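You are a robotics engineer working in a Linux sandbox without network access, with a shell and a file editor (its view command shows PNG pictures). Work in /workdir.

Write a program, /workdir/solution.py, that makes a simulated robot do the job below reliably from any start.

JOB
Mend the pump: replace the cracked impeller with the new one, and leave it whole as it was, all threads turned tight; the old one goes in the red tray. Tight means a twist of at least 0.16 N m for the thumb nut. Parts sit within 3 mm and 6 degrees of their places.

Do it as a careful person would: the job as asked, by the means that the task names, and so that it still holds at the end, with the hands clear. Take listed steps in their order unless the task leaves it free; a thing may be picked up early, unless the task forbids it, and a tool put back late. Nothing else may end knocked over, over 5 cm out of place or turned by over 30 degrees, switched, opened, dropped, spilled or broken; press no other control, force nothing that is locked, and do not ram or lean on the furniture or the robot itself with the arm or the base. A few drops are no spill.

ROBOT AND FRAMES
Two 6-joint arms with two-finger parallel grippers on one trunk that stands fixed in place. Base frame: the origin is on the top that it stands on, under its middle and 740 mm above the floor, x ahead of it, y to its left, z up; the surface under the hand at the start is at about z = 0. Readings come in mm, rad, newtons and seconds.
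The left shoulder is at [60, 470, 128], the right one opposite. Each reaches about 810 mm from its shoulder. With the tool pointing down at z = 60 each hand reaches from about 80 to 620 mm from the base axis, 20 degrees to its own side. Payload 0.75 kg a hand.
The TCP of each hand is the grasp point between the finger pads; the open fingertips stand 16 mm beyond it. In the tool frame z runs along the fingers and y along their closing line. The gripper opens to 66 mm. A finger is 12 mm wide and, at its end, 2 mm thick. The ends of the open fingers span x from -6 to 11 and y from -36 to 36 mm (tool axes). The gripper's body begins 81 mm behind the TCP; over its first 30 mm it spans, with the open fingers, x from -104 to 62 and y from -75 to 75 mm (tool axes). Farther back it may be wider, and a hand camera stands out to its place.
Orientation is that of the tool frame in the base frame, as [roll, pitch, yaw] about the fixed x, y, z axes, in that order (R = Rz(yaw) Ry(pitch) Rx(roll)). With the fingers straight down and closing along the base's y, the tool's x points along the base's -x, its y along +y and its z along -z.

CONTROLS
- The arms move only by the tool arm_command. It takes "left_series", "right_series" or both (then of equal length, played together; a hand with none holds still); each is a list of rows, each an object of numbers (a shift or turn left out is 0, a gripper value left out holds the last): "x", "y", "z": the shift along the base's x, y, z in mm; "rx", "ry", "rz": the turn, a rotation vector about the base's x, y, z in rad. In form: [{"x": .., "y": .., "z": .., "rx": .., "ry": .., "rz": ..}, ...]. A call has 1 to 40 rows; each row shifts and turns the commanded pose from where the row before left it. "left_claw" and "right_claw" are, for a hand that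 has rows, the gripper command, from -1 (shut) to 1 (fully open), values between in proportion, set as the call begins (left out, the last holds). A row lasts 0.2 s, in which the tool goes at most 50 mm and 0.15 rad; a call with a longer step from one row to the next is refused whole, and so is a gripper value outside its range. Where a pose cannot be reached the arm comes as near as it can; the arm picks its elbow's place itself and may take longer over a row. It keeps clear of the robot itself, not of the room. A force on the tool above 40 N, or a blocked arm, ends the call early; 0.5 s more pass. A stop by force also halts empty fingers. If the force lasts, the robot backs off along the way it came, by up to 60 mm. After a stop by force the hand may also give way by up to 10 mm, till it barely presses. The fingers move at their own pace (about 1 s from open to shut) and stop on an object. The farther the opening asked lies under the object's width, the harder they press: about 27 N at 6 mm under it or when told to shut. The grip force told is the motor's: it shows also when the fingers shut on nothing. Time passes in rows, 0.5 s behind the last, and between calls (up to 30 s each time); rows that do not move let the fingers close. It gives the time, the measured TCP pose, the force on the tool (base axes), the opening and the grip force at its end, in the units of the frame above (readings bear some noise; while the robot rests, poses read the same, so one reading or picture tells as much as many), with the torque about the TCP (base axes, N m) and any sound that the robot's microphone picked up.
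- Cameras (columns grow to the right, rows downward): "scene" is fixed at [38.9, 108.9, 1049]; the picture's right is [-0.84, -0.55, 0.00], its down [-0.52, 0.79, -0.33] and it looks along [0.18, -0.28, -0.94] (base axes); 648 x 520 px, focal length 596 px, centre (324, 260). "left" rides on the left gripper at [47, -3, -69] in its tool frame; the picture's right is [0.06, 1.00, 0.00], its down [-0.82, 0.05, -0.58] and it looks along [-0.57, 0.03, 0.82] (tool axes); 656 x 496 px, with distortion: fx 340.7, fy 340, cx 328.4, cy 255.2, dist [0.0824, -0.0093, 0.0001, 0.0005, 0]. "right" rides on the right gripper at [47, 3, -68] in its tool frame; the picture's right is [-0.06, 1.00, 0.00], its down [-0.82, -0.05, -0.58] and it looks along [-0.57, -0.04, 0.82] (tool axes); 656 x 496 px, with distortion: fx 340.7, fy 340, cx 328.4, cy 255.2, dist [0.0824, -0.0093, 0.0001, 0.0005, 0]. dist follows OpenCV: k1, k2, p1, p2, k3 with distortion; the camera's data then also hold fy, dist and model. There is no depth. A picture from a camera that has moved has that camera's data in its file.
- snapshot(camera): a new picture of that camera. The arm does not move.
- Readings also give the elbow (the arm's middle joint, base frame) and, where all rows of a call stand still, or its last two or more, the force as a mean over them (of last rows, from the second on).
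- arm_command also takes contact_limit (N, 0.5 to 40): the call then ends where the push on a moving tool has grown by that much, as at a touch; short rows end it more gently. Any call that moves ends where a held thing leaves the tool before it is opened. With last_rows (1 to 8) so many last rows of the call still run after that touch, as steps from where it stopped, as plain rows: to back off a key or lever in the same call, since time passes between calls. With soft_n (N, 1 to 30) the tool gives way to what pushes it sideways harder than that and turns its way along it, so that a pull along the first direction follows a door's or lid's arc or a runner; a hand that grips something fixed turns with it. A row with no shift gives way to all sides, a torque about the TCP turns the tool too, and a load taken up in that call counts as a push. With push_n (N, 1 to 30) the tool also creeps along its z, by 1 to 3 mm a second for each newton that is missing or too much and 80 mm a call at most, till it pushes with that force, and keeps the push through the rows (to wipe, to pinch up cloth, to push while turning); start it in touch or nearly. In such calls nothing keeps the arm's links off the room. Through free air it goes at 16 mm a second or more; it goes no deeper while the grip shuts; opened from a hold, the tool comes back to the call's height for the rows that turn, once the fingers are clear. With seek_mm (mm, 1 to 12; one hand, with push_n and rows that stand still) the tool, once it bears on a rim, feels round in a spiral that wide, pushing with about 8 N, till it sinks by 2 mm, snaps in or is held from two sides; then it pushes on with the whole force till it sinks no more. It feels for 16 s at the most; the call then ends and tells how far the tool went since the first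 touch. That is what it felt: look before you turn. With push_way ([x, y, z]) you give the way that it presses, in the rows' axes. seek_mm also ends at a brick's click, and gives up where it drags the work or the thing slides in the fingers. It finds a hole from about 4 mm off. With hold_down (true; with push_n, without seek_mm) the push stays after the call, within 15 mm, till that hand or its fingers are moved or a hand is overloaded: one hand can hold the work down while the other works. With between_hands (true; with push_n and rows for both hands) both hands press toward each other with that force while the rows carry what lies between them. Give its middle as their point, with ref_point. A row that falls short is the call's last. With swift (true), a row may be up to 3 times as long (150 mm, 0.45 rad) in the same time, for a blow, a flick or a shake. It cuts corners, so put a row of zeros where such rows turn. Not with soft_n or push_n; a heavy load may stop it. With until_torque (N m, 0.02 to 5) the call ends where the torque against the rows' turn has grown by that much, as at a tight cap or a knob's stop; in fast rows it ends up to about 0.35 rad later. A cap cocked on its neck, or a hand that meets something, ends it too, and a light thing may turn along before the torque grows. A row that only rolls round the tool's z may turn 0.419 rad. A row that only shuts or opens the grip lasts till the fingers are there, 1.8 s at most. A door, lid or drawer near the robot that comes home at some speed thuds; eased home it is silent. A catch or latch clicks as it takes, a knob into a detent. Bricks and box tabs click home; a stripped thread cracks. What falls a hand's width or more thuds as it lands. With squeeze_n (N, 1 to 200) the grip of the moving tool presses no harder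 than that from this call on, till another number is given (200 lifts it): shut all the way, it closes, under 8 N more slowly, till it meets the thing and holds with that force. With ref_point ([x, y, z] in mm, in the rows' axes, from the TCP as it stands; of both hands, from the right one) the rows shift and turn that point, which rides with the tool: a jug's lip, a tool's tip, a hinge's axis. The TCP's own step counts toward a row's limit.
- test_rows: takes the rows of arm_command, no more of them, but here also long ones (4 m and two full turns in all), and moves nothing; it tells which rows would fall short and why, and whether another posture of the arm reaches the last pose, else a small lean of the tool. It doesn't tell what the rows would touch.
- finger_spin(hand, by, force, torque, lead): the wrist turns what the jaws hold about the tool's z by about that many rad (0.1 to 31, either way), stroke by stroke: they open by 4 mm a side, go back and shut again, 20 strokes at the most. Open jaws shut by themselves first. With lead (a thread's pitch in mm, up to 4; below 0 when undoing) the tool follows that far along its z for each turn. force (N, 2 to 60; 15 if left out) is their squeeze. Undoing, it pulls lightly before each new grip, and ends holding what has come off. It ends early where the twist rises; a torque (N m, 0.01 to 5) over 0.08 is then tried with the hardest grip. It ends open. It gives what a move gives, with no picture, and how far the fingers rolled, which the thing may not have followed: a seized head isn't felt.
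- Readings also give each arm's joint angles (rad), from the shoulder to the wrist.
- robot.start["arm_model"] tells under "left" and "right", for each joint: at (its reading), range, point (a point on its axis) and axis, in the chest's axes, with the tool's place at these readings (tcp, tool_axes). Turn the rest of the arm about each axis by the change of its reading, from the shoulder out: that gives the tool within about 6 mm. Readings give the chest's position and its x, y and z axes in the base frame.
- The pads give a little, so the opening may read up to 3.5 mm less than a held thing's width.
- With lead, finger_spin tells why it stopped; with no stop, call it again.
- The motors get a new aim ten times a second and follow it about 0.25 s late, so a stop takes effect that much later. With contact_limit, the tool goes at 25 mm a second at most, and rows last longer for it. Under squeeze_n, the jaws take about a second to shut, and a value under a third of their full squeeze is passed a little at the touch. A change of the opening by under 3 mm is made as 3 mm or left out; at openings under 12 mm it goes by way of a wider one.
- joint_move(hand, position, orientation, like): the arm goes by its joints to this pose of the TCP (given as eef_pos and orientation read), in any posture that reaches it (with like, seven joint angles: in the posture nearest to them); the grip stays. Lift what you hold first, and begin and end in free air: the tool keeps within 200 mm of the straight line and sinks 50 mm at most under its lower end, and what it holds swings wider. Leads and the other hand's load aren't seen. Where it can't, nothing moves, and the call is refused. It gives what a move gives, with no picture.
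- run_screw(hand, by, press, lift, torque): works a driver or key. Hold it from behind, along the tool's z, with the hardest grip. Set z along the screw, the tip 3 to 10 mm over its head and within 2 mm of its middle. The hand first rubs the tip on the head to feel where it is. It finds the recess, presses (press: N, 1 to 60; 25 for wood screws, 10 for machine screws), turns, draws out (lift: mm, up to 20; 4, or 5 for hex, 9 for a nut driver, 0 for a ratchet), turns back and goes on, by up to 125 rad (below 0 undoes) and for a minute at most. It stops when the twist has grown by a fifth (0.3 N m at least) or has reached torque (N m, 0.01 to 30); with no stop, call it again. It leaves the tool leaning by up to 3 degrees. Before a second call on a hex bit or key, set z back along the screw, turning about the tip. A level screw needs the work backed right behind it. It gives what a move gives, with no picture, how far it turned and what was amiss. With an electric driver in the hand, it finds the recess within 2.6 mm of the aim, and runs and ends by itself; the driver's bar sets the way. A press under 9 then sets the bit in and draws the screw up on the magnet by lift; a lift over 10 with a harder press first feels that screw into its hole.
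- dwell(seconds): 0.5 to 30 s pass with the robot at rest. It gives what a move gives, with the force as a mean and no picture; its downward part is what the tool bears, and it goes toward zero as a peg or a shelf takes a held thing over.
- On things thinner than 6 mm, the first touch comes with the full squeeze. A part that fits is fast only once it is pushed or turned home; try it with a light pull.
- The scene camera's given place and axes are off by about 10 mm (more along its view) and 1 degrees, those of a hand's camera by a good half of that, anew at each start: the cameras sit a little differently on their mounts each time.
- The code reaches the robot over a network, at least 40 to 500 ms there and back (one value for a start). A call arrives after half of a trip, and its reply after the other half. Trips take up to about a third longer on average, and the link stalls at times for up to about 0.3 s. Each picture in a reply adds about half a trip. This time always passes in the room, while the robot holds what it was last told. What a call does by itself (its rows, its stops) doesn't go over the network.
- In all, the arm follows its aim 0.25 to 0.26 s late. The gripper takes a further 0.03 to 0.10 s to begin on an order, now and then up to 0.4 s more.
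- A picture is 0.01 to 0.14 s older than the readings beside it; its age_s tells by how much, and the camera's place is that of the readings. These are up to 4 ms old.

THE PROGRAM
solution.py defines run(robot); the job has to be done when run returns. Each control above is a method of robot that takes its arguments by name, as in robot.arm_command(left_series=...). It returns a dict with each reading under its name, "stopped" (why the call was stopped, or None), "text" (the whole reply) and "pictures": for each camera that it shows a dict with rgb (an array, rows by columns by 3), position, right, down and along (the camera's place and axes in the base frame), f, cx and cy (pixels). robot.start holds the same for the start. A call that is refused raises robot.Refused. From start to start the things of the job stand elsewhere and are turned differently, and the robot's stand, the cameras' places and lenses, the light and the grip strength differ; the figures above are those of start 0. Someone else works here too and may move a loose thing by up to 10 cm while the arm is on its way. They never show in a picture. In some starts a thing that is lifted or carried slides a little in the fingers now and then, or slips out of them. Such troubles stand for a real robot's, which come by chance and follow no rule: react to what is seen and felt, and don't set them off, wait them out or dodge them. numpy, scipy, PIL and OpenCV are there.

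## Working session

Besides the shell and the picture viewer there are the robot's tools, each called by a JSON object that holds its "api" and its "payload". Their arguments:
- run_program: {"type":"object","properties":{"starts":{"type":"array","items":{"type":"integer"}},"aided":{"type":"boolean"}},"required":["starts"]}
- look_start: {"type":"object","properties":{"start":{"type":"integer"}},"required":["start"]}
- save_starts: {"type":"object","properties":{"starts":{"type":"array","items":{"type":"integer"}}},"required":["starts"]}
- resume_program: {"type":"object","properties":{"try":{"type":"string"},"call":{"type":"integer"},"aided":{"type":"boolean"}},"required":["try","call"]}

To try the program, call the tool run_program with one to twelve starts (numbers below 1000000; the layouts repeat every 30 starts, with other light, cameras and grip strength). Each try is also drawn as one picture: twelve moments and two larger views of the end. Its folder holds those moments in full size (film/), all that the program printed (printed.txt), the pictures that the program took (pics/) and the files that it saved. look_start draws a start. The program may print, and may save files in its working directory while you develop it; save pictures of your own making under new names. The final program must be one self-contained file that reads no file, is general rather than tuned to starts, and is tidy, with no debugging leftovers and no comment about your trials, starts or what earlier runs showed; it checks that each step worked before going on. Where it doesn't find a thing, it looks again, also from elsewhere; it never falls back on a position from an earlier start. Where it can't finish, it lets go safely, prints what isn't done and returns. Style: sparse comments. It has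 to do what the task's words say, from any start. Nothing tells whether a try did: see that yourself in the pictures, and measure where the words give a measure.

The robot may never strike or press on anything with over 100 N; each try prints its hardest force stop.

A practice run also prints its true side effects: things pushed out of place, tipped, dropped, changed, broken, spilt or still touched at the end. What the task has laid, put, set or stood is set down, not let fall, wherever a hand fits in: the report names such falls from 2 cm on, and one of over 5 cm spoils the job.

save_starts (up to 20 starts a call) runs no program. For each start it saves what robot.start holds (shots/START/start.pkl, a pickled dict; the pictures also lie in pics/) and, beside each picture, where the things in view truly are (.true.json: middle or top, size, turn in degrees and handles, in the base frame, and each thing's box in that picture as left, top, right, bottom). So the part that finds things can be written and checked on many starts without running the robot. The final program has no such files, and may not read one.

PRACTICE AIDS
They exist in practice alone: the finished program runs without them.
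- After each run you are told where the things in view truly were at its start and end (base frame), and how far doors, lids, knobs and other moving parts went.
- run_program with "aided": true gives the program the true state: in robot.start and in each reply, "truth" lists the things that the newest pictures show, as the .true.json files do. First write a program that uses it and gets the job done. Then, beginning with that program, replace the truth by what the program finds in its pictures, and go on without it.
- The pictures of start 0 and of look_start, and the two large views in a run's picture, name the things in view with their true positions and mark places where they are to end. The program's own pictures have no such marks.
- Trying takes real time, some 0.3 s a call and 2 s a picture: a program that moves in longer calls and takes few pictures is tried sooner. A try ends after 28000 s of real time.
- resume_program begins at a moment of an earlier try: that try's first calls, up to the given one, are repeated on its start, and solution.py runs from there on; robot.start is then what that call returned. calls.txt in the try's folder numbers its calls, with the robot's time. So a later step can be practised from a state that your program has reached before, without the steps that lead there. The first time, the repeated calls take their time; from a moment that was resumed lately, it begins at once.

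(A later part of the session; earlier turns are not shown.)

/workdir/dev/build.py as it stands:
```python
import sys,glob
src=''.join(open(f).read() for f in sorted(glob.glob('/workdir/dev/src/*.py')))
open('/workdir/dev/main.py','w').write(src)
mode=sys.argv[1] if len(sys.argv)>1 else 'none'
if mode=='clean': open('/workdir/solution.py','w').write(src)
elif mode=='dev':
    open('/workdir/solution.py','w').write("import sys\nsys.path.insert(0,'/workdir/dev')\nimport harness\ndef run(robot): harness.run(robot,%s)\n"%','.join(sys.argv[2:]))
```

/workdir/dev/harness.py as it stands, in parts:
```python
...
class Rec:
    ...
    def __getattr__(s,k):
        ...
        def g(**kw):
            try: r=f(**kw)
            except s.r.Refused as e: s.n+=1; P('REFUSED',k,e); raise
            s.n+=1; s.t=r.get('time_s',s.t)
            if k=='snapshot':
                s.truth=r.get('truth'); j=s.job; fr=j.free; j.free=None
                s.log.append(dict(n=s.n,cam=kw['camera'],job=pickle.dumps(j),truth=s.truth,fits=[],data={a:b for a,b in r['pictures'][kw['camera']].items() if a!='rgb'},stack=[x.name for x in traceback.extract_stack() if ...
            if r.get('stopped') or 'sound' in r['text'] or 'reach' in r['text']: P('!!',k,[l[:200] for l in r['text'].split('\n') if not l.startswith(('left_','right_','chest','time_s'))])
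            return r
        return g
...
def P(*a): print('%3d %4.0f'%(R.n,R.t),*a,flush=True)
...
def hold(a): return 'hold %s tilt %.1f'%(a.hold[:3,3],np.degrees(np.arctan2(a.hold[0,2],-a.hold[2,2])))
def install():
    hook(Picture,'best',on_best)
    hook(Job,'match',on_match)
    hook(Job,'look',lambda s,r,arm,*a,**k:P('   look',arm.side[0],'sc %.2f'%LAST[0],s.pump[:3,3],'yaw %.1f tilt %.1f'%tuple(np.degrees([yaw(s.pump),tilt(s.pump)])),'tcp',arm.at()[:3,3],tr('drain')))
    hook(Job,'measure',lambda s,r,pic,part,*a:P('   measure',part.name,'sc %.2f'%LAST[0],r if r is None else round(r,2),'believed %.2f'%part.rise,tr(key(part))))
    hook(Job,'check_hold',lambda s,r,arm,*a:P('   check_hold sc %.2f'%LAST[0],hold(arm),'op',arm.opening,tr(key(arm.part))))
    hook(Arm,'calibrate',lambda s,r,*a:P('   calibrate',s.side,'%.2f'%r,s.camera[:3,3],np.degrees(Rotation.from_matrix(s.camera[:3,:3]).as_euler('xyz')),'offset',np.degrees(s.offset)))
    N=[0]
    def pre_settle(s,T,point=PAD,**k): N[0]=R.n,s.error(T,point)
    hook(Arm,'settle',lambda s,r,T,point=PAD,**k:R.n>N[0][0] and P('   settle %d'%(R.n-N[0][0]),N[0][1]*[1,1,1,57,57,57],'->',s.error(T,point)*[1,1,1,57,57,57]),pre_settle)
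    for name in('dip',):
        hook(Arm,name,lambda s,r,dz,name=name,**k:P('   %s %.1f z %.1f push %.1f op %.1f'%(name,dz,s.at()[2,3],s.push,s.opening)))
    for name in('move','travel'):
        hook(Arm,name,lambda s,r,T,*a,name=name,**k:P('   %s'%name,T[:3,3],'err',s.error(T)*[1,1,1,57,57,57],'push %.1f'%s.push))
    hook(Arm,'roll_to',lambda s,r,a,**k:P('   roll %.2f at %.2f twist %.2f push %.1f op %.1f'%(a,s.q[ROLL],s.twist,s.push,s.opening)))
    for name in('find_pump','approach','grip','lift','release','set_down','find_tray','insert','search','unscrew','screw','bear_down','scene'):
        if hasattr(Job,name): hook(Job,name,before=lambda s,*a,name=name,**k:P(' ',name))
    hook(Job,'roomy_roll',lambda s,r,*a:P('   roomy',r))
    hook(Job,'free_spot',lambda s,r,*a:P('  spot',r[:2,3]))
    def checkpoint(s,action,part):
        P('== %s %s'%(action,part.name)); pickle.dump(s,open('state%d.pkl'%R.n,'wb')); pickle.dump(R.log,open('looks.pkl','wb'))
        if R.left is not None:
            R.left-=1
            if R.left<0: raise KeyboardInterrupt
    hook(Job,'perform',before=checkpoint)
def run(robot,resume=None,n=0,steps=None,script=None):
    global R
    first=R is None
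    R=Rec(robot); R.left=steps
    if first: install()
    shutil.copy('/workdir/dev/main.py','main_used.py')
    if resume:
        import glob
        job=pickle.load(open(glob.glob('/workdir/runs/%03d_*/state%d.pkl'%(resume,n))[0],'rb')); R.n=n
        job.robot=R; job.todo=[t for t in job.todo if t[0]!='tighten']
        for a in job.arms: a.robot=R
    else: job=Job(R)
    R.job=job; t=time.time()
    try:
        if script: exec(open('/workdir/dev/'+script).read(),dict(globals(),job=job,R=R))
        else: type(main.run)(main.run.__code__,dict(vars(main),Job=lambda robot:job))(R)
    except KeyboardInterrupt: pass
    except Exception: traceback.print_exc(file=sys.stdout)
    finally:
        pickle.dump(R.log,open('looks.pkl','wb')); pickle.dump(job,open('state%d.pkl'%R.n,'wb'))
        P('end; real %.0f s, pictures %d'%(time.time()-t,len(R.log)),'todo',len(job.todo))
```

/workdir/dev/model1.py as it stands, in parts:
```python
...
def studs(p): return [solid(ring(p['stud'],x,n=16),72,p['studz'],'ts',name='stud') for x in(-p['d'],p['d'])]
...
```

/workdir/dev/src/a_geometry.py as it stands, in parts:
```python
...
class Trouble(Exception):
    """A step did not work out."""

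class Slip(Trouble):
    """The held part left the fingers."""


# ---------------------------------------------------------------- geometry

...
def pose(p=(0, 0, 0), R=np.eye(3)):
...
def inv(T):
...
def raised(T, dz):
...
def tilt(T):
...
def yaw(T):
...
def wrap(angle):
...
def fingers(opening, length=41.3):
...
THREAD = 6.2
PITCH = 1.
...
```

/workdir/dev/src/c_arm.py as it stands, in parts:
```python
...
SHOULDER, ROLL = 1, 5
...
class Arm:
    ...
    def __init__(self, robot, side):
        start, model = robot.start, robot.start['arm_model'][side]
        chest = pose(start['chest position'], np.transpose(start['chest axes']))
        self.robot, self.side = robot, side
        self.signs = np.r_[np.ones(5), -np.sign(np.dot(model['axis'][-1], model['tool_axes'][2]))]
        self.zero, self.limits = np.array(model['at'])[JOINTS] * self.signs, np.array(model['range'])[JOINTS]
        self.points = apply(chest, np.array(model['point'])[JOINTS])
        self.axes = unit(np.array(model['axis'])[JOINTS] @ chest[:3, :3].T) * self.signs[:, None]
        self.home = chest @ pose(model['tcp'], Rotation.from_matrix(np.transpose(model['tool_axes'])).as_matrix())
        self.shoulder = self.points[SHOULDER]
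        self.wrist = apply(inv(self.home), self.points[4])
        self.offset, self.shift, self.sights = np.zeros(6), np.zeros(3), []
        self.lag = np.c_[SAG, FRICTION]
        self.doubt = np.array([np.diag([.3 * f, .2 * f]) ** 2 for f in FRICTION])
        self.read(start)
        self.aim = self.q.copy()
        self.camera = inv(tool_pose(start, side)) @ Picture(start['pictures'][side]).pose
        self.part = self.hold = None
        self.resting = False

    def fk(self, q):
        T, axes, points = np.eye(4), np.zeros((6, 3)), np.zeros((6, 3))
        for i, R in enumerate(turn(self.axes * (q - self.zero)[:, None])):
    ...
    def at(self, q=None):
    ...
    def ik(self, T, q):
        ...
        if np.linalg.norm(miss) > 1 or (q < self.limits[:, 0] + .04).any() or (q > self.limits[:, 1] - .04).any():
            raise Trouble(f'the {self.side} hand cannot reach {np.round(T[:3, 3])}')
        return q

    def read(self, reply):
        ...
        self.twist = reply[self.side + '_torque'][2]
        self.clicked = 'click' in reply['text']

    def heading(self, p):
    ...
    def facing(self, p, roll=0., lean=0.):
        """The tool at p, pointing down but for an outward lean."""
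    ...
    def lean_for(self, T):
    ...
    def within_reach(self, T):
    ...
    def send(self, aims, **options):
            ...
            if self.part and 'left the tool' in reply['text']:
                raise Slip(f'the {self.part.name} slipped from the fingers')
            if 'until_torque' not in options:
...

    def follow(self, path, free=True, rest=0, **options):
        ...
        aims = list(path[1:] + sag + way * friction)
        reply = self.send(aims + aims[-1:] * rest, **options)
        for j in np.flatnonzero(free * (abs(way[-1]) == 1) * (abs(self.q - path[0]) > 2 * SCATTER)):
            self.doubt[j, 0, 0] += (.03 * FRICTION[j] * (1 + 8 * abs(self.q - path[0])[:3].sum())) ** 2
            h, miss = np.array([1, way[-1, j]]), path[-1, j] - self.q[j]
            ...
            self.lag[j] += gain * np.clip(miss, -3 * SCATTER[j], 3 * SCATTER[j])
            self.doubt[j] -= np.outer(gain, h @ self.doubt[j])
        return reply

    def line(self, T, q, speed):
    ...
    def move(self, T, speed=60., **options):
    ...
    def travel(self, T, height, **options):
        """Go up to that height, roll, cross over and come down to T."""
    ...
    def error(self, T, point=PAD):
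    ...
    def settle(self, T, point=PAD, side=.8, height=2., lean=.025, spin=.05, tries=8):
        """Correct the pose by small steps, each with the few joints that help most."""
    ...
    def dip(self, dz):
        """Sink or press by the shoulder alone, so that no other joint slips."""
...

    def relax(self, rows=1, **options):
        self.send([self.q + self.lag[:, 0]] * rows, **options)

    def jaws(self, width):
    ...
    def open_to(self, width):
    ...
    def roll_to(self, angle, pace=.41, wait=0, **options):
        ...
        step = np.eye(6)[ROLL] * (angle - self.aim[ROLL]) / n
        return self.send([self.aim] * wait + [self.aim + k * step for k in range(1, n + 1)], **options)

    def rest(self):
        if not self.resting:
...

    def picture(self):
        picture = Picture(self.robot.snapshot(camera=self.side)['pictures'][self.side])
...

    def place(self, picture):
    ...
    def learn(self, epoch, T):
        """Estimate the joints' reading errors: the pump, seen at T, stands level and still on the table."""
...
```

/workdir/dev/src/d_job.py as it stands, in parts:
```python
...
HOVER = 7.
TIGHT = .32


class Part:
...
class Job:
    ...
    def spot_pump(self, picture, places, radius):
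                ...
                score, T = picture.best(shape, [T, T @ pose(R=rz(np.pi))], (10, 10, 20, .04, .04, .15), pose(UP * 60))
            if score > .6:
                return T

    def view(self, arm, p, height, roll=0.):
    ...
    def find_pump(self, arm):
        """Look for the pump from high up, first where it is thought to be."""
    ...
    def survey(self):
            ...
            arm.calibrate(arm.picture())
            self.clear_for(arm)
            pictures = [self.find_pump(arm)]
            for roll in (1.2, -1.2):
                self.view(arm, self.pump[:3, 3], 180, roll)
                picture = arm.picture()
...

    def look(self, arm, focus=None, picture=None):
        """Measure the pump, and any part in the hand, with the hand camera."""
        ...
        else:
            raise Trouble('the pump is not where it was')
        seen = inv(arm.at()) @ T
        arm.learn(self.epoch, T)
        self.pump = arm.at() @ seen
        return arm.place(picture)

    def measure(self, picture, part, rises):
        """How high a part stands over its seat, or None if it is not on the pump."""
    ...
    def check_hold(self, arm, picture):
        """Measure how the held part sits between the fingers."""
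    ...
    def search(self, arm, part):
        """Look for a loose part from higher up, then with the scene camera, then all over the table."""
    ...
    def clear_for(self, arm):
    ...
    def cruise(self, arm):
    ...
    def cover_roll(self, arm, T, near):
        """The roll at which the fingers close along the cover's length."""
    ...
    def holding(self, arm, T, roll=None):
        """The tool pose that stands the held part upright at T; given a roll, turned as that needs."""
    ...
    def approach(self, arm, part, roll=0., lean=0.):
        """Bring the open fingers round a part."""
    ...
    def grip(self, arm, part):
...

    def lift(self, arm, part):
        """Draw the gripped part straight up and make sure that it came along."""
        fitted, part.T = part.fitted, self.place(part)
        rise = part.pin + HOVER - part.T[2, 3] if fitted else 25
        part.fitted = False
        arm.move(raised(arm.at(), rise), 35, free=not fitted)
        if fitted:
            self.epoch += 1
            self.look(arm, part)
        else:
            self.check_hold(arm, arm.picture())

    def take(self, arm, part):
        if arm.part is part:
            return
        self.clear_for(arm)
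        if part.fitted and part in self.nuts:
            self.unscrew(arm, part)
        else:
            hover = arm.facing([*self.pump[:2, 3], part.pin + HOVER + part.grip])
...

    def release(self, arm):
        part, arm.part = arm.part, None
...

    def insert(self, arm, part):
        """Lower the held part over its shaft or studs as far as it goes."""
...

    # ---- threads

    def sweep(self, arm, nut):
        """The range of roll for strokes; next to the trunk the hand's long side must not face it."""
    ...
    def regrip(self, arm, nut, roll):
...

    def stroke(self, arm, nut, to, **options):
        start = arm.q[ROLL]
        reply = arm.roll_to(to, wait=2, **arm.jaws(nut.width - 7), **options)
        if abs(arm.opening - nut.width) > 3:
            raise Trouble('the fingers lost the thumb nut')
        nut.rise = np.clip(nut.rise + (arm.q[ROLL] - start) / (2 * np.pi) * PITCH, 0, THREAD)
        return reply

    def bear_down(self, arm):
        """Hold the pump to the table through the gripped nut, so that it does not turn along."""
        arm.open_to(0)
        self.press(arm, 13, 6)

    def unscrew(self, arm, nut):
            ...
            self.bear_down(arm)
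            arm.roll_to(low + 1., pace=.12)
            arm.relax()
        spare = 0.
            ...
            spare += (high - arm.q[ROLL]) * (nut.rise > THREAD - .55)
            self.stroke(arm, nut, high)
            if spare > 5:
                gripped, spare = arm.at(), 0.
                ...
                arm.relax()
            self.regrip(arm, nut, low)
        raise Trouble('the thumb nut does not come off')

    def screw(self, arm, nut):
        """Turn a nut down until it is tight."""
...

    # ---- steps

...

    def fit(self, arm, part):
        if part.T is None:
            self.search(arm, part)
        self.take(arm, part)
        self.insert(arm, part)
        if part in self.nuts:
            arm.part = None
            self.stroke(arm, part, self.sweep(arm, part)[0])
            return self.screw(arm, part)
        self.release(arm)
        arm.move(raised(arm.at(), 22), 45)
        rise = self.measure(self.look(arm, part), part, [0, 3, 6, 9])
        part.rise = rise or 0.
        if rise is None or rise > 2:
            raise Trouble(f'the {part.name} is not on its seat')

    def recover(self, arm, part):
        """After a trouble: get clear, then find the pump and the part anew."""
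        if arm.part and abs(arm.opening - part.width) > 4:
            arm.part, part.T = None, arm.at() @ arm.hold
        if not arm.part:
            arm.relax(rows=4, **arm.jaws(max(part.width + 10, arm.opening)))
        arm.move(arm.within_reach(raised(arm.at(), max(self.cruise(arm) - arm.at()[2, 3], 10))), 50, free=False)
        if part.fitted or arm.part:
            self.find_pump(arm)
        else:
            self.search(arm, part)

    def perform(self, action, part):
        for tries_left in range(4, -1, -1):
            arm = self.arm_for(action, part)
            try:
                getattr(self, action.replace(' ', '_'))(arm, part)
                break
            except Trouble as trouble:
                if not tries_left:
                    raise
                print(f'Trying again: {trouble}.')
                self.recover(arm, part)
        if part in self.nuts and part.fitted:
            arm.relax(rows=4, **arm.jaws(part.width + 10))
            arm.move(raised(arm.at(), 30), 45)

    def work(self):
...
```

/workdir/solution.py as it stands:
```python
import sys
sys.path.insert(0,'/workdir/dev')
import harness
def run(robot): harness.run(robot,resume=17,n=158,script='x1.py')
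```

```bash
cd /workdir && python - <<'E'
p='/workdir/dev/src/c_arm.py'; s=open(p).read()
s=s.replace('''        self.clicked = 'click' in reply['text']
''','')
s=s.replace('''        self.resting = False

    def fk''','''        self.resting = self.adrift = False

    def fk''')
s=s.replace('''            self.aim = self.q.copy()
            if self.part and 'left the tool' in reply['text']:
                raise Slip(f'the {self.part.name} slipped from the fingers')
            if 'until_torque' not in options:
                raise Trouble(f'the {self.side} arm was stopped')
        return reply
''','''            self.aim, self.adrift = self.q.copy(), True
            raise Trouble(f'the {self.side} arm was stopped')
''')
s=s.replace('''        reply = self.send(aims + aims[-1:] * rest, **options)
        for j in np.flatnonzero(free * (abs''','''        self.send(aims + aims[-1:] * rest, **options)
        free = free and not self.adrift and abs(self.push) < 5
        for j in np.flatnonzero(free * (abs''')
s=s.replace('''            self.doubt[j] -= np.outer(gain, h @ self.doubt[j])
        return reply
''','''            self.doubt[j] -= np.outer(gain, h @ self.doubt[j])
''')
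s=s.replace("        return self.send([self.aim] * wait","        self.send([self.aim] * wait")
a=s.index("    def rest(self"); b=s.index("    def picture(self")
s=s[:a]+'''    def jump(self, q):
        """Go to joint angles q; unlike rows, this leaves no doubt where the motors are aimed."""
        T, like = self.fk(q)[0], np.insert(q * self.signs, 2, 0)
        self.read(self.robot.joint_move(hand=self.side, position=T[:3, 3].tolist(), like=like.tolist(),
                                        orientation=Rotation.from_matrix(T[:3, :3]).as_euler('xyz').tolist()))
        self.aim, self.adrift = q.copy(), False

    def rest(self):
        if not self.resting:
            T = self.facing([self.shoulder[0] + 170, .94 * self.shoulder[1], 260])
            self.jump(self.ik(T, np.radians([10, -34, 115, 0, 100, 0])))
            self.resting = True

'''+s[b:]
open(p,'w').write(s)

p='/workdir/dev/src/a_geometry.py'; s=open(p).read()
s=s.replace('''class Slip(Trouble):
    """The held part left the fingers."""


''','')
open(p,'w').write(s)

p='/workdir/dev/src/d_job.py'; s=open(p).read()
s=s.replace("raise Slip(","raise Trouble(")
s=s.replace('''            if score > .6:
                return T
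''','''            if score > .6 and abs(T[2, 3]) < 50 and tilt(T) < .2:
                return T
''')
s=s.replace('''        seen = inv(arm.at()) @ T
        arm.learn(self.epoch, T)
''','''        seen = inv(arm.at()) @ T
        if len(arm.sights) < 3 or abs(T[2, 3]) < 5 and tilt(T) < .04:
            arm.learn(self.epoch, T)
''')
a=s.index("    def lift(self"); b=s.index("    def take(self")
s=s[:a]+'''    def lift(self, arm, part):
        """Draw the gripped part straight up and make sure that it came, and nothing else."""
        gripped, fitted, part.T = arm.at(), part.fitted, self.place(part)
        rise = max(part.pin + HOVER - part.T[2, 3], 0) if fitted else 25
        part.fitted = False
        arm.move(raised(gripped, rise), 35, free=not fitted)
        if not fitted:
            return self.check_hold(arm, arm.picture())
        self.epoch += 1
        pump = self.pump
        if arm.push > -6.5:
            self.look(arm, part)
        if arm.push <= -6.5 or self.pump[2, 3] > 6:
            arm.move(gripped, 20, free=False)
            self.release(arm)
            part.fitted, self.pump = True, pump
            raise Trouble(f'the pump comes up with the {part.name}')

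'''+s[b:]
a=s.index("    def take(self"); b=s.index("    def release(self")
s=s[:a]+'''    def reach_for(self, arm, part):
        """Grip a part in a way that suits its place on the pump."""
        hover = arm.facing([*self.pump[:2, 3], part.pin + HOVER + part.grip])
        roll, lean = 0., arm.lean_for(hover)[0] * (part not in (self.cover, *self.nuts))
        if part is self.cover and not part.fitted:
            turned = yaw(part.T) - arm.heading(part.T[:3, 3]) - yaw(self.pump) + arm.heading(self.pump[:3, 3])
            roll = wrap(self.cover_roll(arm, self.pump, 0.) + turned)
            roll -= np.pi * np.sign(roll) * (abs(roll) > 2.4)
        self.approach(arm, part, roll, lean)
        self.grip(arm, part)

    def take(self, arm, part):
        if arm.part is not part:
            (self.unscrew if part.fitted and part in self.nuts else self.reach_for)(arm, part)
            self.lift(arm, part)

'''+s[b:]
a=s.index("    def insert(self"); b=s.index("    # ---- threads")
s=s[:a]+'''    def held_rise(self, arm):
        return (inv(self.pump @ arm.part.seat) @ arm.at() @ arm.hold)[2, 3]

    def insert(self, arm, part):
        """Start the held part on its shaft or studs."""
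        entry = part.pin - part.seat[2, 3]

        def goal(rise, aside=(0, 0, 0)):
            T = self.pump @ pose(aside) @ raised(part.seat, rise)
            return self.holding(arm, T, None if part is self.cover else 0.)

        arm.travel(arm.within_reach(goal(entry + 25)), self.cruise(arm))
        for aside in ((0, 0, 0), (0, 0, 0), (1.3, 0, 0), (-1.3, 0, 0), (0, 1.3, 0), (0, -1.3, 0)):
            for _ in range(4):
                self.look(arm, part)
                poised, tip = arm.poised(goal(entry, aside), HOVER), arm.hold[:3, 3]
                miss = arm.error(poised, tip)
                if np.hypot(*miss[:2]) < .9 and abs(miss[2]) < 3.5 and abs(miss[3:5]).max() < .025:
                    break
                if np.linalg.norm(miss[:3]) > 8:
                    arm.move(poised, 45)
                arm.settle(poised, tip, side=.7, height=3, lean=.02, spin=.01 if part is self.cover else .1)
            self.epoch += 1
            touch = max(arm.push, 0) + 7
            arm.dip(self.held_rise(arm) - entry + 2)
            for _ in range(8):
                if self.held_rise(arm) < entry - 5 or arm.push > touch:
                    break
                arm.dip(3)
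            self.look(arm, part)
            if self.held_rise(arm) < entry - 4:
                part.fitted, part.rise = True, self.held_rise(arm)
                return
            arm.move(goal(entry + HOVER + 3), 35, free=False)
        raise Trouble(f'the {part.name} does not go on')

    def press(self, arm, force, most):
        for _ in range(most):
            if arm.push > force:
                return
            arm.dip(np.clip((force + 1 - arm.push) / 1.6, 2, 5))

    def clicked_on(self, arm):
        """A light pull tells whether the cap holds."""
        height = arm.at()[2, 3]
        arm.relax()
        for _ in range(6):
            arm.dip(-1.5)
            if arm.push < -5 or arm.at()[2, 3] > height + 3.5:
                break
        return arm.push < -5

    def push_home(self, arm, part):
        if self.held_rise(arm) > 6:
            arm.move(raised(arm.at(), -self.held_rise(arm)), 25, free=False)
        self.press(arm, 15 if part is self.cap else 7, 8)
        if part is self.cap:
            holds = self.clicked_on(arm)
            self.press(arm, 12 if holds else 22, 10)
            if not holds:
                if not self.clicked_on(arm):
                    self.release(arm)
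                    raise Trouble('the cap does not click on')
                self.press(arm, 12, 10)
        elif self.held_rise(arm) > 4:
            part.rise = self.held_rise(arm)
            self.lift(arm, part)
            raise Trouble(f'the {part.name} sticks')
        part.rise = 0.
        self.release(arm)
        arm.move(raised(arm.at(), 25), 45)
        rise = self.measure(self.look(arm, part), part, [0, 3, 6, 9])
        part.rise = rise or 0.
        if rise is None or rise > 2.2:
            raise Trouble(f'the {part.name} is not on its seat')

'''+s[b:]
a=s.index("    def stroke(self"); b=s.index("    def bear_down(self")
s=s[:a]+'''    def stroke(self, arm, nut, to, **options):
        start = arm.q[ROLL]
        arm.roll_to(to, **options)
        if abs(arm.opening - nut.width) > 3:
            raise Trouble('the fingers lost the thumb nut')
        nut.rise = np.clip(nut.rise + (arm.q[ROLL] - start) / (2 * np.pi) * PITCH, 0, THREAD)

'''+s[b:]
s=s.replace("            arm.roll_to(low + 1., pace=.12)\n","            self.stroke(arm, nut, low + 1., pace=.12)\n")
s=s.replace("            self.stroke(arm, nut, high)\n","            self.stroke(arm, nut, high, wait=2, **arm.jaws(nut.width - 7))\n")
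s=s.replace("self.press(arm, 13, 6)","self.press(arm, 11, 4)")
a=s.index("    def screw(self"); b=s.index("    # ---- steps")
s=s[:a]+'''    def tighten(self, arm, nut, low):
        """Turn on by short steps, feeling the twist; tells whether the nut got tight before the stroke's end."""
        self.bear_down(arm)
        while arm.aim[ROLL] > low + .1:
            step = .4 if arm.twist < .1 else np.clip((TIGHT + .03 - arm.twist) / NUT_STIFFNESS, .08, .25)
            self.stroke(arm, nut, max(arm.aim[ROLL] - step, low), pace=.2)
            if arm.twist > TIGHT:
                return True
            self.press(arm, 7, 2)
        arm.relax()
        return False

    def screw(self, arm, nut):
        """Run a nut down its stud and tighten it."""
        low, high = self.sweep(arm, nut)
        for _ in range(int(110 / (high - low))):
            if nut.rise > THREAD - .8 and arm.opening < nut.width + 3:
                self.press(arm, 6, 4)
                self.stroke(arm, nut, low)
                arm.relax()
            self.regrip(arm, nut, high)
            easy = (nut.rise - .7) / PITCH * 2 * np.pi
            if nut.rise > THREAD - .8:
                arm.open_to(0)
                self.press(arm, 6, 4)
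                self.stroke(arm, nut, low)
                arm.relax()
            elif easy > .5:
                self.stroke(arm, nut, max(high - easy, low), wait=2, **arm.jaws(nut.width - 7))
            if easy < high - low - 2 and self.tighten(arm, nut, low):
                nut.rise = 0.
                return
        raise Trouble('the thumb nut does not get tight')

'''.replace('''            if nut.rise > THREAD - .8 and arm.opening < nut.width + 3:
                self.press(arm, 6, 4)
                self.stroke(arm, nut, low)
                arm.relax()
            self.regrip''','''            self.regrip''')+s[b:]
s=s.replace("TIGHT = .32\n","TIGHT = .3\nNUT_STIFFNESS = .55\n")
a=s.index("    def fit(self, arm"); b=s.index("    def perform(self")
s=s[:a]+'''    def fit(self, arm, part):
        if not part.fitted:
            if part.T is None:
                self.search(arm, part)
            self.take(arm, part)
            self.insert(arm, part)
        elif part in self.nuts:
            self.approach(arm, part, self.sweep(arm, part)[1])
        else:
            self.reach_for(arm, part)
        if part not in self.nuts:
            return self.push_home(arm, part)
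        if arm.part:
            self.press(arm, 6, 4)
            arm.part, part.rise = None, THREAD
            self.stroke(arm, part, self.sweep(arm, part)[0])
            arm.relax()
        self.screw(arm, part)
        arm.relax()
        arm.open_to(part.width + 10)
        arm.move(raised(arm.at(), 35), 45)
        rise = self.measure(self.look(arm, part), part, [0, 2, 4])
        if rise is None or rise > 1.5:
            part.rise = rise or 0.
            raise Trouble('the thumb nut is not down on the cover')

    def recover(self, arm, part):
        """After a trouble: get clear, then find the pump and the part anew."""
        if arm.part and (part.fitted or abs(arm.opening - part.width) > 4):
            arm.part, part.T = None, arm.at() @ arm.hold
        arm.relax()
        if not arm.part:
            arm.open_to(max(part.width + 10, arm.opening))
        arm.move(arm.within_reach(raised(arm.at(), max(self.cruise(arm) - arm.at()[2, 3], 10))), 50, free=False)
        if arm.adrift:
            arm.jump(arm.q)
        if part.fitted or arm.part:
            self.find_pump(arm)
        else:
            self.search(arm, part)

'''+s[b:]
s=s.replace('''            try:
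                getattr(self, action.replace(' ', '_'))(arm, part)
                break
''','''            try:
                self.clear_for(arm)
                return getattr(self, action.replace(' ', '_'))(arm, part)
''')
s=s.replace('''        if part in self.nuts and part.fitted:
            arm.relax(rows=4, **arm.jaws(part.width + 10))
            arm.move(raised(arm.at(), 30), 45)
''','')
s=s.replace("    def relax(self, rows=1, **options):","    def relax(self):")
open(p,'w').write(s)
p='/workdir/dev/src/c_arm.py'; s=open(p).read()
s=s.replace('''    def relax(self, rows=1, **options):
        self.send([self.q + self.lag[:, 0]] * rows, **options)''','''    def relax(self):
        self.send([self.q + self.lag[:, 0]])''')
open(p,'w').write(s)
p='/workdir/dev/harness.py'; s=open(p).read()
s=s.replace('''            if r.get('stopped') or 'sound' in r['text'] or 'reach' in r['text']: P('!!',k,[l[:200] for l in r['text'].split('\\n') if not l.startswith(('left_','right_','chest','time_s'))])''','''            odd=[l[:200] for l in r['text'].split('\\n') if l.strip() and not l.startswith(('left_','right_','chest','time_s','stops so far','left joints allow','right joints allow'))]
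            if odd and k!='snapshot': P('!!',k,odd)''')
s=s.replace("for a in job.arms: a.robot=R","for a in job.arms: a.robot=R; vars(a).setdefault('adrift',False)")
s=s.replace("'bear_down','scene')","'bear_down','scene','push_home','tighten','recover')")
open(p,'w').write(s)
E
python dev/build.py dev resume=18 n=236; python -c "import sys;sys.path.insert(0,'dev');import main"
```

```text
(no output)
```

{"api": "resume_program", "payload": {"try": "018_start3", "call": 236, "aided": true}}

```text
start 3: the program ran to its end; ended at 818 s after 200 calls; force stops 0; side effects: none; picture: runs/021_start3/film.png
truly, at the start (base frame, mm): drain pump middle [207.0, 58.0, 49.0], turned -49.0 degrees; new impeller middle [206.0, 281.0, 20.0], turned -162.0 degrees; pump cover middle [203.0, 55.0, 100.0], turned -49.0 degrees; shaft cap middle [203.0, 55.0, 96.0], turned -49.0 degrees; thumb nut middle [169.0, 94.0, 93.0], turned -49.0 degrees; thumb nut middle [237.0, 15.0, 93.0], turned -49.0 degrees; red tray top [169.0, -221.0, 4.0], turned -51.0 degrees; pump leaflet middle [555.0, -123.0, 133.0], turned -89.0 degrees; small red t-shirt middle [396.0, 254.0, 11.0], its own corners (two of the hem, then the upper outer ends) [[505.0, 281.0, 12.0], [505.0, 207.0, 8.0], [426.0, 188.0, 9.0], [424.0, 319.0, 11.0]], the middle of its top edge [508.0, 259.0, 8.0], 27% lying open; spares tray middle [206.0, 281.0, 7.0], turned -72.0 degrees; red tray middle [169.0, -221.0, 7.0], turned -51.0 degrees
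truly, at the end (base frame, mm): drain pump middle [212.0, 57.0, 49.0], turned -53.0 degrees; new impeller middle [208.0, 54.0, 73.0], turned 176.0 degrees; pump cover middle [209.0, 54.0, 100.0], turned -53.0 degrees; shaft cap middle [208.0, 54.0, 96.0], turned 17.0 degrees; thumb nut middle [176.0, 96.0, 93.0], turned 171.0 degrees; thumb nut middle [239.0, 13.0, 93.0], turned 49.0 degrees; cracked impeller middle [165.0, -222.0, 20.0], turned -56.0 degrees; red tray top [169.0, -221.0, 4.0], turned -51.0 degrees; spares tray middle [206.0, 281.0, 7.0], turned -72.0 degrees; red tray middle [169.0, -221.0, 7.0], turned -51.0 degrees; small red t-shirt middle [396.0, 254.0, 11.0], its own corners (two of the hem, then the upper outer ends) [[505.0, 281.0, 12.0], [505.0, 207.0, 8.0], [426.0, 188.0, 9.0], [424.0, 319.0, 11.0]], the middle of its top edge [508.0, 259.0, 8.0], 27% lying open
[193.1  53.8   0. ] yaw -49.4 tilt 0.4 tcp [226.   15.5 115.7] drain_p[206,56,49]/-48/0
403  759    measure thumb nut sc 0.70 3.26 believed 3.23 thumb_n[167,91,93]/176/0 thumb_n[237,14,96]/42/0
404  760    settle 1 [ 1.8 -1.2 -1.6 -0.7 -0.7  0.1] -> [ 0.3  0.3 -0.2 -0.4 -0.6 -0.9]
406  766    roll -2.80 at -2.79 twist 0.03 push 0.0 op 25.5
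407  770    roll 2.80 at 2.79 twist 0.01 push -0.9 op 35.4
408  770    look l sc 0.66 [192.6  52.3   0.3] yaw -48.5 tilt 0.4 tcp [227.1  13.8 114.5] drain_p[206,55,49]/-47/0
408  770    measure thumb nut sc 0.69 2.39 believed 2.36 thumb_n[166,89,93]/177/0 thumb_n[237,14,95]/80/0
409  775    roll -2.80 at -2.78 twist 0.01 push 0.2 op 25.2
410  780    roll 2.80 at 2.79 twist 0.01 push -0.4 op 35.4
411  780    look l sc 0.66 [191.7  51.5   0.1] yaw -48.3 tilt 0.4 tcp [227.1  13.6 114.2] drain_p[205,54,49]/-47/0
411  780    measure thumb nut sc 0.69 1.43 believed 1.49 thumb_n[165,88,93]/178/0 thumb_n[237,13,95]/121/0
412  784    roll -1.93 at -1.92 twist -0.01 push -0.6 op 25.2
413  788    roll 2.80 at 2.79 twist 0.00 push -0.2 op 35.1
414  788    look l sc 0.66 [198.1  55.2   0.2] yaw -54.5 tilt 0.4 tcp [227.1  13.5 114.7] drain_p[212,58,49]/-53/0
414  788    measure thumb nut sc 0.71 0.73 believed 0.70 thumb_n[176,96,93]/171/0 thumb_n[239,13,94]/-150/0
416  791    settle 2 [ 2.1 -0.5 -2.8 -0.3 -0.6  0.2] -> [-0.4  0.2  0.7 -0.3 -0.3  0.7]
417  792   tighten
417  792   bear_down
419  796    dip 5.0 z 111.2 push 7.4 op 25.2
420  797    dip 2.9 z 111.2 push 7.6 op 25.2
421  798    dip 2.8 z 111.2 push 10.4 op 25.2
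422  799    dip 2.0 z 111.2 push 12.8 op 25.2
423  800    roll 2.38 at 2.39 twist 0.03 push 12.1 op 25.2
424  801    roll 1.98 at 1.98 twist 0.06 push 12.1 op 25.2
425  802    roll 1.58 at 1.58 twist 0.03 push 15.3 op 25.2
426  804    roll 1.18 at 1.18 twist 0.06 push 15.9 op 25.5
427  805    roll 0.78 at 0.78 twist 0.05 push 15.5 op 25.5
428  807    roll 0.38 at 0.39 twist 0.11 push 13.4 op 25.5
429  808    roll 0.13 at 0.15 twist 0.22 push 14.8 op 25.5
430  809    roll -0.07 at -0.04 twist 0.29 push 15.3 op 25.5
431  810    roll -0.15 at -0.12 twist 0.39 push 13.2 op 25.2
434  815    move [229.7  11.  145.9] err [-0.5 -0.2  3.6 -0.1  0.1  0. ] push -2.1
435  815    look l sc 0.67 [198.8  54.6  -0.2] yaw -53.6 tilt 0.6 tcp [230.2  11.2 142.3] drain_p[212,57,49]/-53/0
435  815    measure thumb nut sc 0.72 0.0 believed 0.00 thumb_n[176,96,93]/171/0 thumb_n[239,13,93]/49/0
436  818 end; real 504 s, pictures 44 todo 0
```

```bash
cd /workdir; wc -l dev/src/*.py dev/harness.py dev/build.py; cat dev/src/a_geometry.py
```

```text
  174 dev/src/a_geometry.py
  257 dev/src/b_vision.py
  279 dev/src/c_arm.py
  663 dev/src/d_job.py
   91 dev/harness.py
    7 dev/build.py
 1471 total
"""Replace the pump's cracked impeller.

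Poses are 4x4 matrices in mm. Things are located by fitting their outlines to the edges in a
picture; every grasp and fit is aimed by the hand camera and checked afterwards.
"""
import itertools
from functools import cached_property

import cv2
import numpy as np
from scipy.spatial.transform import Rotation


class Trouble(Exception):
    """A step did not work out."""


# ---------------------------------------------------------------- geometry

UP = np.array([0., 0., 1.])
DOWN = np.diag([-1., 1., -1.])


def turn(vector):
    return Rotation.from_rotvec(vector).as_matrix()


def rz(angle):
    return turn(UP * angle)


def pose(p=(0, 0, 0), R=np.eye(3)):
    T = np.eye(4)
    T[:3, :3], T[:3, 3] = R, p
    return T


def inv(T):
    return pose(-T[:3, :3].T @ T[:3, 3], T[:3, :3].T)


def apply(T, points):
    return np.asarray(points, float) @ T[:3, :3].T + T[:3, 3]


def raised(T, dz):
    return pose(UP * dz) @ T


def gap(A, B):
    return np.r_[A[:3, 3] - B[:3, 3], Rotation.from_matrix(A[:3, :3] @ B[:3, :3].T).as_rotvec()]


def apart(A, B):
    return np.hypot(*(A - B)[:2, 3])


def unit(v):
    return v / np.maximum(np.linalg.norm(v, axis=-1, keepdims=True), 1e-9)


def swing(a, b):
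    """The least rotation that takes direction a to direction b."""
    axis = np.cross(a, b)
    return turn(unit(axis) * np.arctan2(np.linalg.norm(axis), np.dot(a, b)))


def tilt(T):
    return np.arccos(np.clip(T[2, 2], -1, 1))


def yaw(T):
    R = swing(T[:3, 2], UP) @ T[:3, :3]
    return np.arctan2(R[1, 0], R[0, 0])


def wrap(angle):
    return (angle + np.pi) % (2 * np.pi) - np.pi


# ---------------------------------------------------------------- shapes

def ring(r, x=0., n=32):
    a = np.arange(n) * 2 * np.pi / n
    r *= 1 + (n > 12) * (np.pi / n) ** 2 / 3
    return np.c_[x + r * np.cos(a), r * np.sin(a)]


def rect(x0, x1, y0, y1):
    return np.array([[x0, y0], [x1, y0], [x1, y1], [x0, y1]], float)


def lozenge(big, small, d):
    a = np.arccos((big - small) / d)
    end, side = np.linspace(-a, a, 11), np.linspace(a, np.pi - a, 7)
    half = np.r_[np.c_[d + small * np.cos(end), small * np.sin(end)], big * np.c_[np.cos(side), np.sin(side)]]
    return np.r_[half, -half]


class Solid:
    """A convex prism.

    edges: b, t, s for its bottom, top and side edges where they form the silhouette, in capitals
    for creases too. dark: 1 if it is darker than what lies behind it, -1 if brighter.
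    """

    def __init__(self, polygon, z0, z1, edges='bts', dark=0, top=None, hides=True):
        n = len(polygon)
        i = np.arange(n)
        j = (i + 1) % n
        V = np.r_[np.c_[polygon, np.full(n, z0)], np.c_[polygon if top is None else top, np.full(n, z1)]]
        self.corners, self.dark, self.hides = V, dark, hides
        self.normals = np.r_[unit(np.cross(V[j] - V[i], V[i + n] - V[i])), [-UP, UP]]
        self.depths = (self.normals * V[np.r_[i, 0, n]]).sum(1)
        kinds = dict(b=(i, j, i, i * 0 + n), t=(i + n, j + n, i, i * 0 + n + 1), s=(i, i + n, i, (i - 1) % n))
        self.edges = np.concatenate([np.c_[np.transpose(kinds[k.lower()]), np.full(n, k.isupper())] for k in edges])

    def moved(self, T):
        new = object.__new__(Solid)
        normals = self.normals @ T[:3, :3].T
        vars(new).update(vars(self), corners=apply(T, self.corners), normals=normals,
                         depths=self.depths + normals @ T[:3, 3])
        return new


def moved(shape, T):
    return [solid.moved(T) for solid in shape]


def blank(shape):
    """The same shape without edges: it only hides what is behind it."""
    shape = moved(shape, pose())
    for solid in shape:
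        solid.edges = solid.edges[:0]
    return shape


def circle(r, z, dark=0, x=0.):
    return Solid(ring(r, x), z - .05, z, 'T', dark, hides=False)


def fingers(opening, length=41.3):
    shape = []
    for side in (-1, 1):
        def section(back):
            y = sorted(side * (opening / 2 + np.array([.1007 * back, 1.62 + .446 * back])))
            return rect(-1.8 - .362 * back, 8.15 + .201 * back, *y)
        shape.append(Solid(section(length), 16 - length, 16, 'ts', 1, top=section(0)))
    return shape


STUD_X, STUD_TOP, SHAFT_TOP = 52., 91.5, 97.
THREAD = 6.2
PITCH = 1.

PUMP = [Solid(rect(-69.7, 69.7, -39.6, 39.6), 3, 6.8, 'bt'),
        Solid(rect(-31.7, 31.7, -25.9, 25.9), 11, 40.2, 'Ts'),
        Solid(rect(-20.8, 20.8, 25.9, 37.2), 11.7, 41.2),
        Solid(rect(-22, 22, -26.4, -25.9), 15.9, 35.3, hides=False),
        Solid(ring(26.8), 50.9, 71.8, 'bs'),
        Solid(ring(7.9, n=24), 20, 50, 's').moved(pose([8, 0, 63.1], turn([-np.pi / 2, 0, 0]))),
        circle(25.9, 72.2, 1), circle(24.5, 72.2, -1), circle(23.6, 72.1, 1),
        Solid(ring(2.65, n=16), 72, 95.8, 'ts'),
        Solid(rect(-59, 59, -8.5, 8.5), 65.5, 71.3)]
for stud in (-STUD_X, STUD_X):
    PUMP += [Solid(ring(5.1, stud, 6), 4, 65.5, 's'), Solid(ring(2.95, stud, 16), 72, 90.6, 'ts')]
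COVER = [Solid(lozenge(28.4, 9.4, STUD_X), 0, 6), Solid(ring(20.9), 6, 36.5, 'Ts'),
         Solid(ring(11.1), 36.5, 52, 's'), Solid(ring(11.6), 52.4, 54.4, 'ts'), circle(8.3, 56.3, 1),
         circle(3.7, 6.05, x=-STUD_X), circle(3.7, 6.05, x=STUD_X)]
NUT = [Solid(ring(7.6), 0, 18.5, 'bs', 1), Solid(ring(13.4), 18.5, 29.7, dark=1)]
CAP = [Solid(ring(7.5), 0, 13.2)]
IMPELLER = [Solid(ring(21), 0, 1.5), Solid(ring(7.15), 12, 30.4, 'Ts'), circle(3.27, 30.6, 1)]
TRAY = np.array([130., 120.])
TRAY_FLOOR = 4.
```

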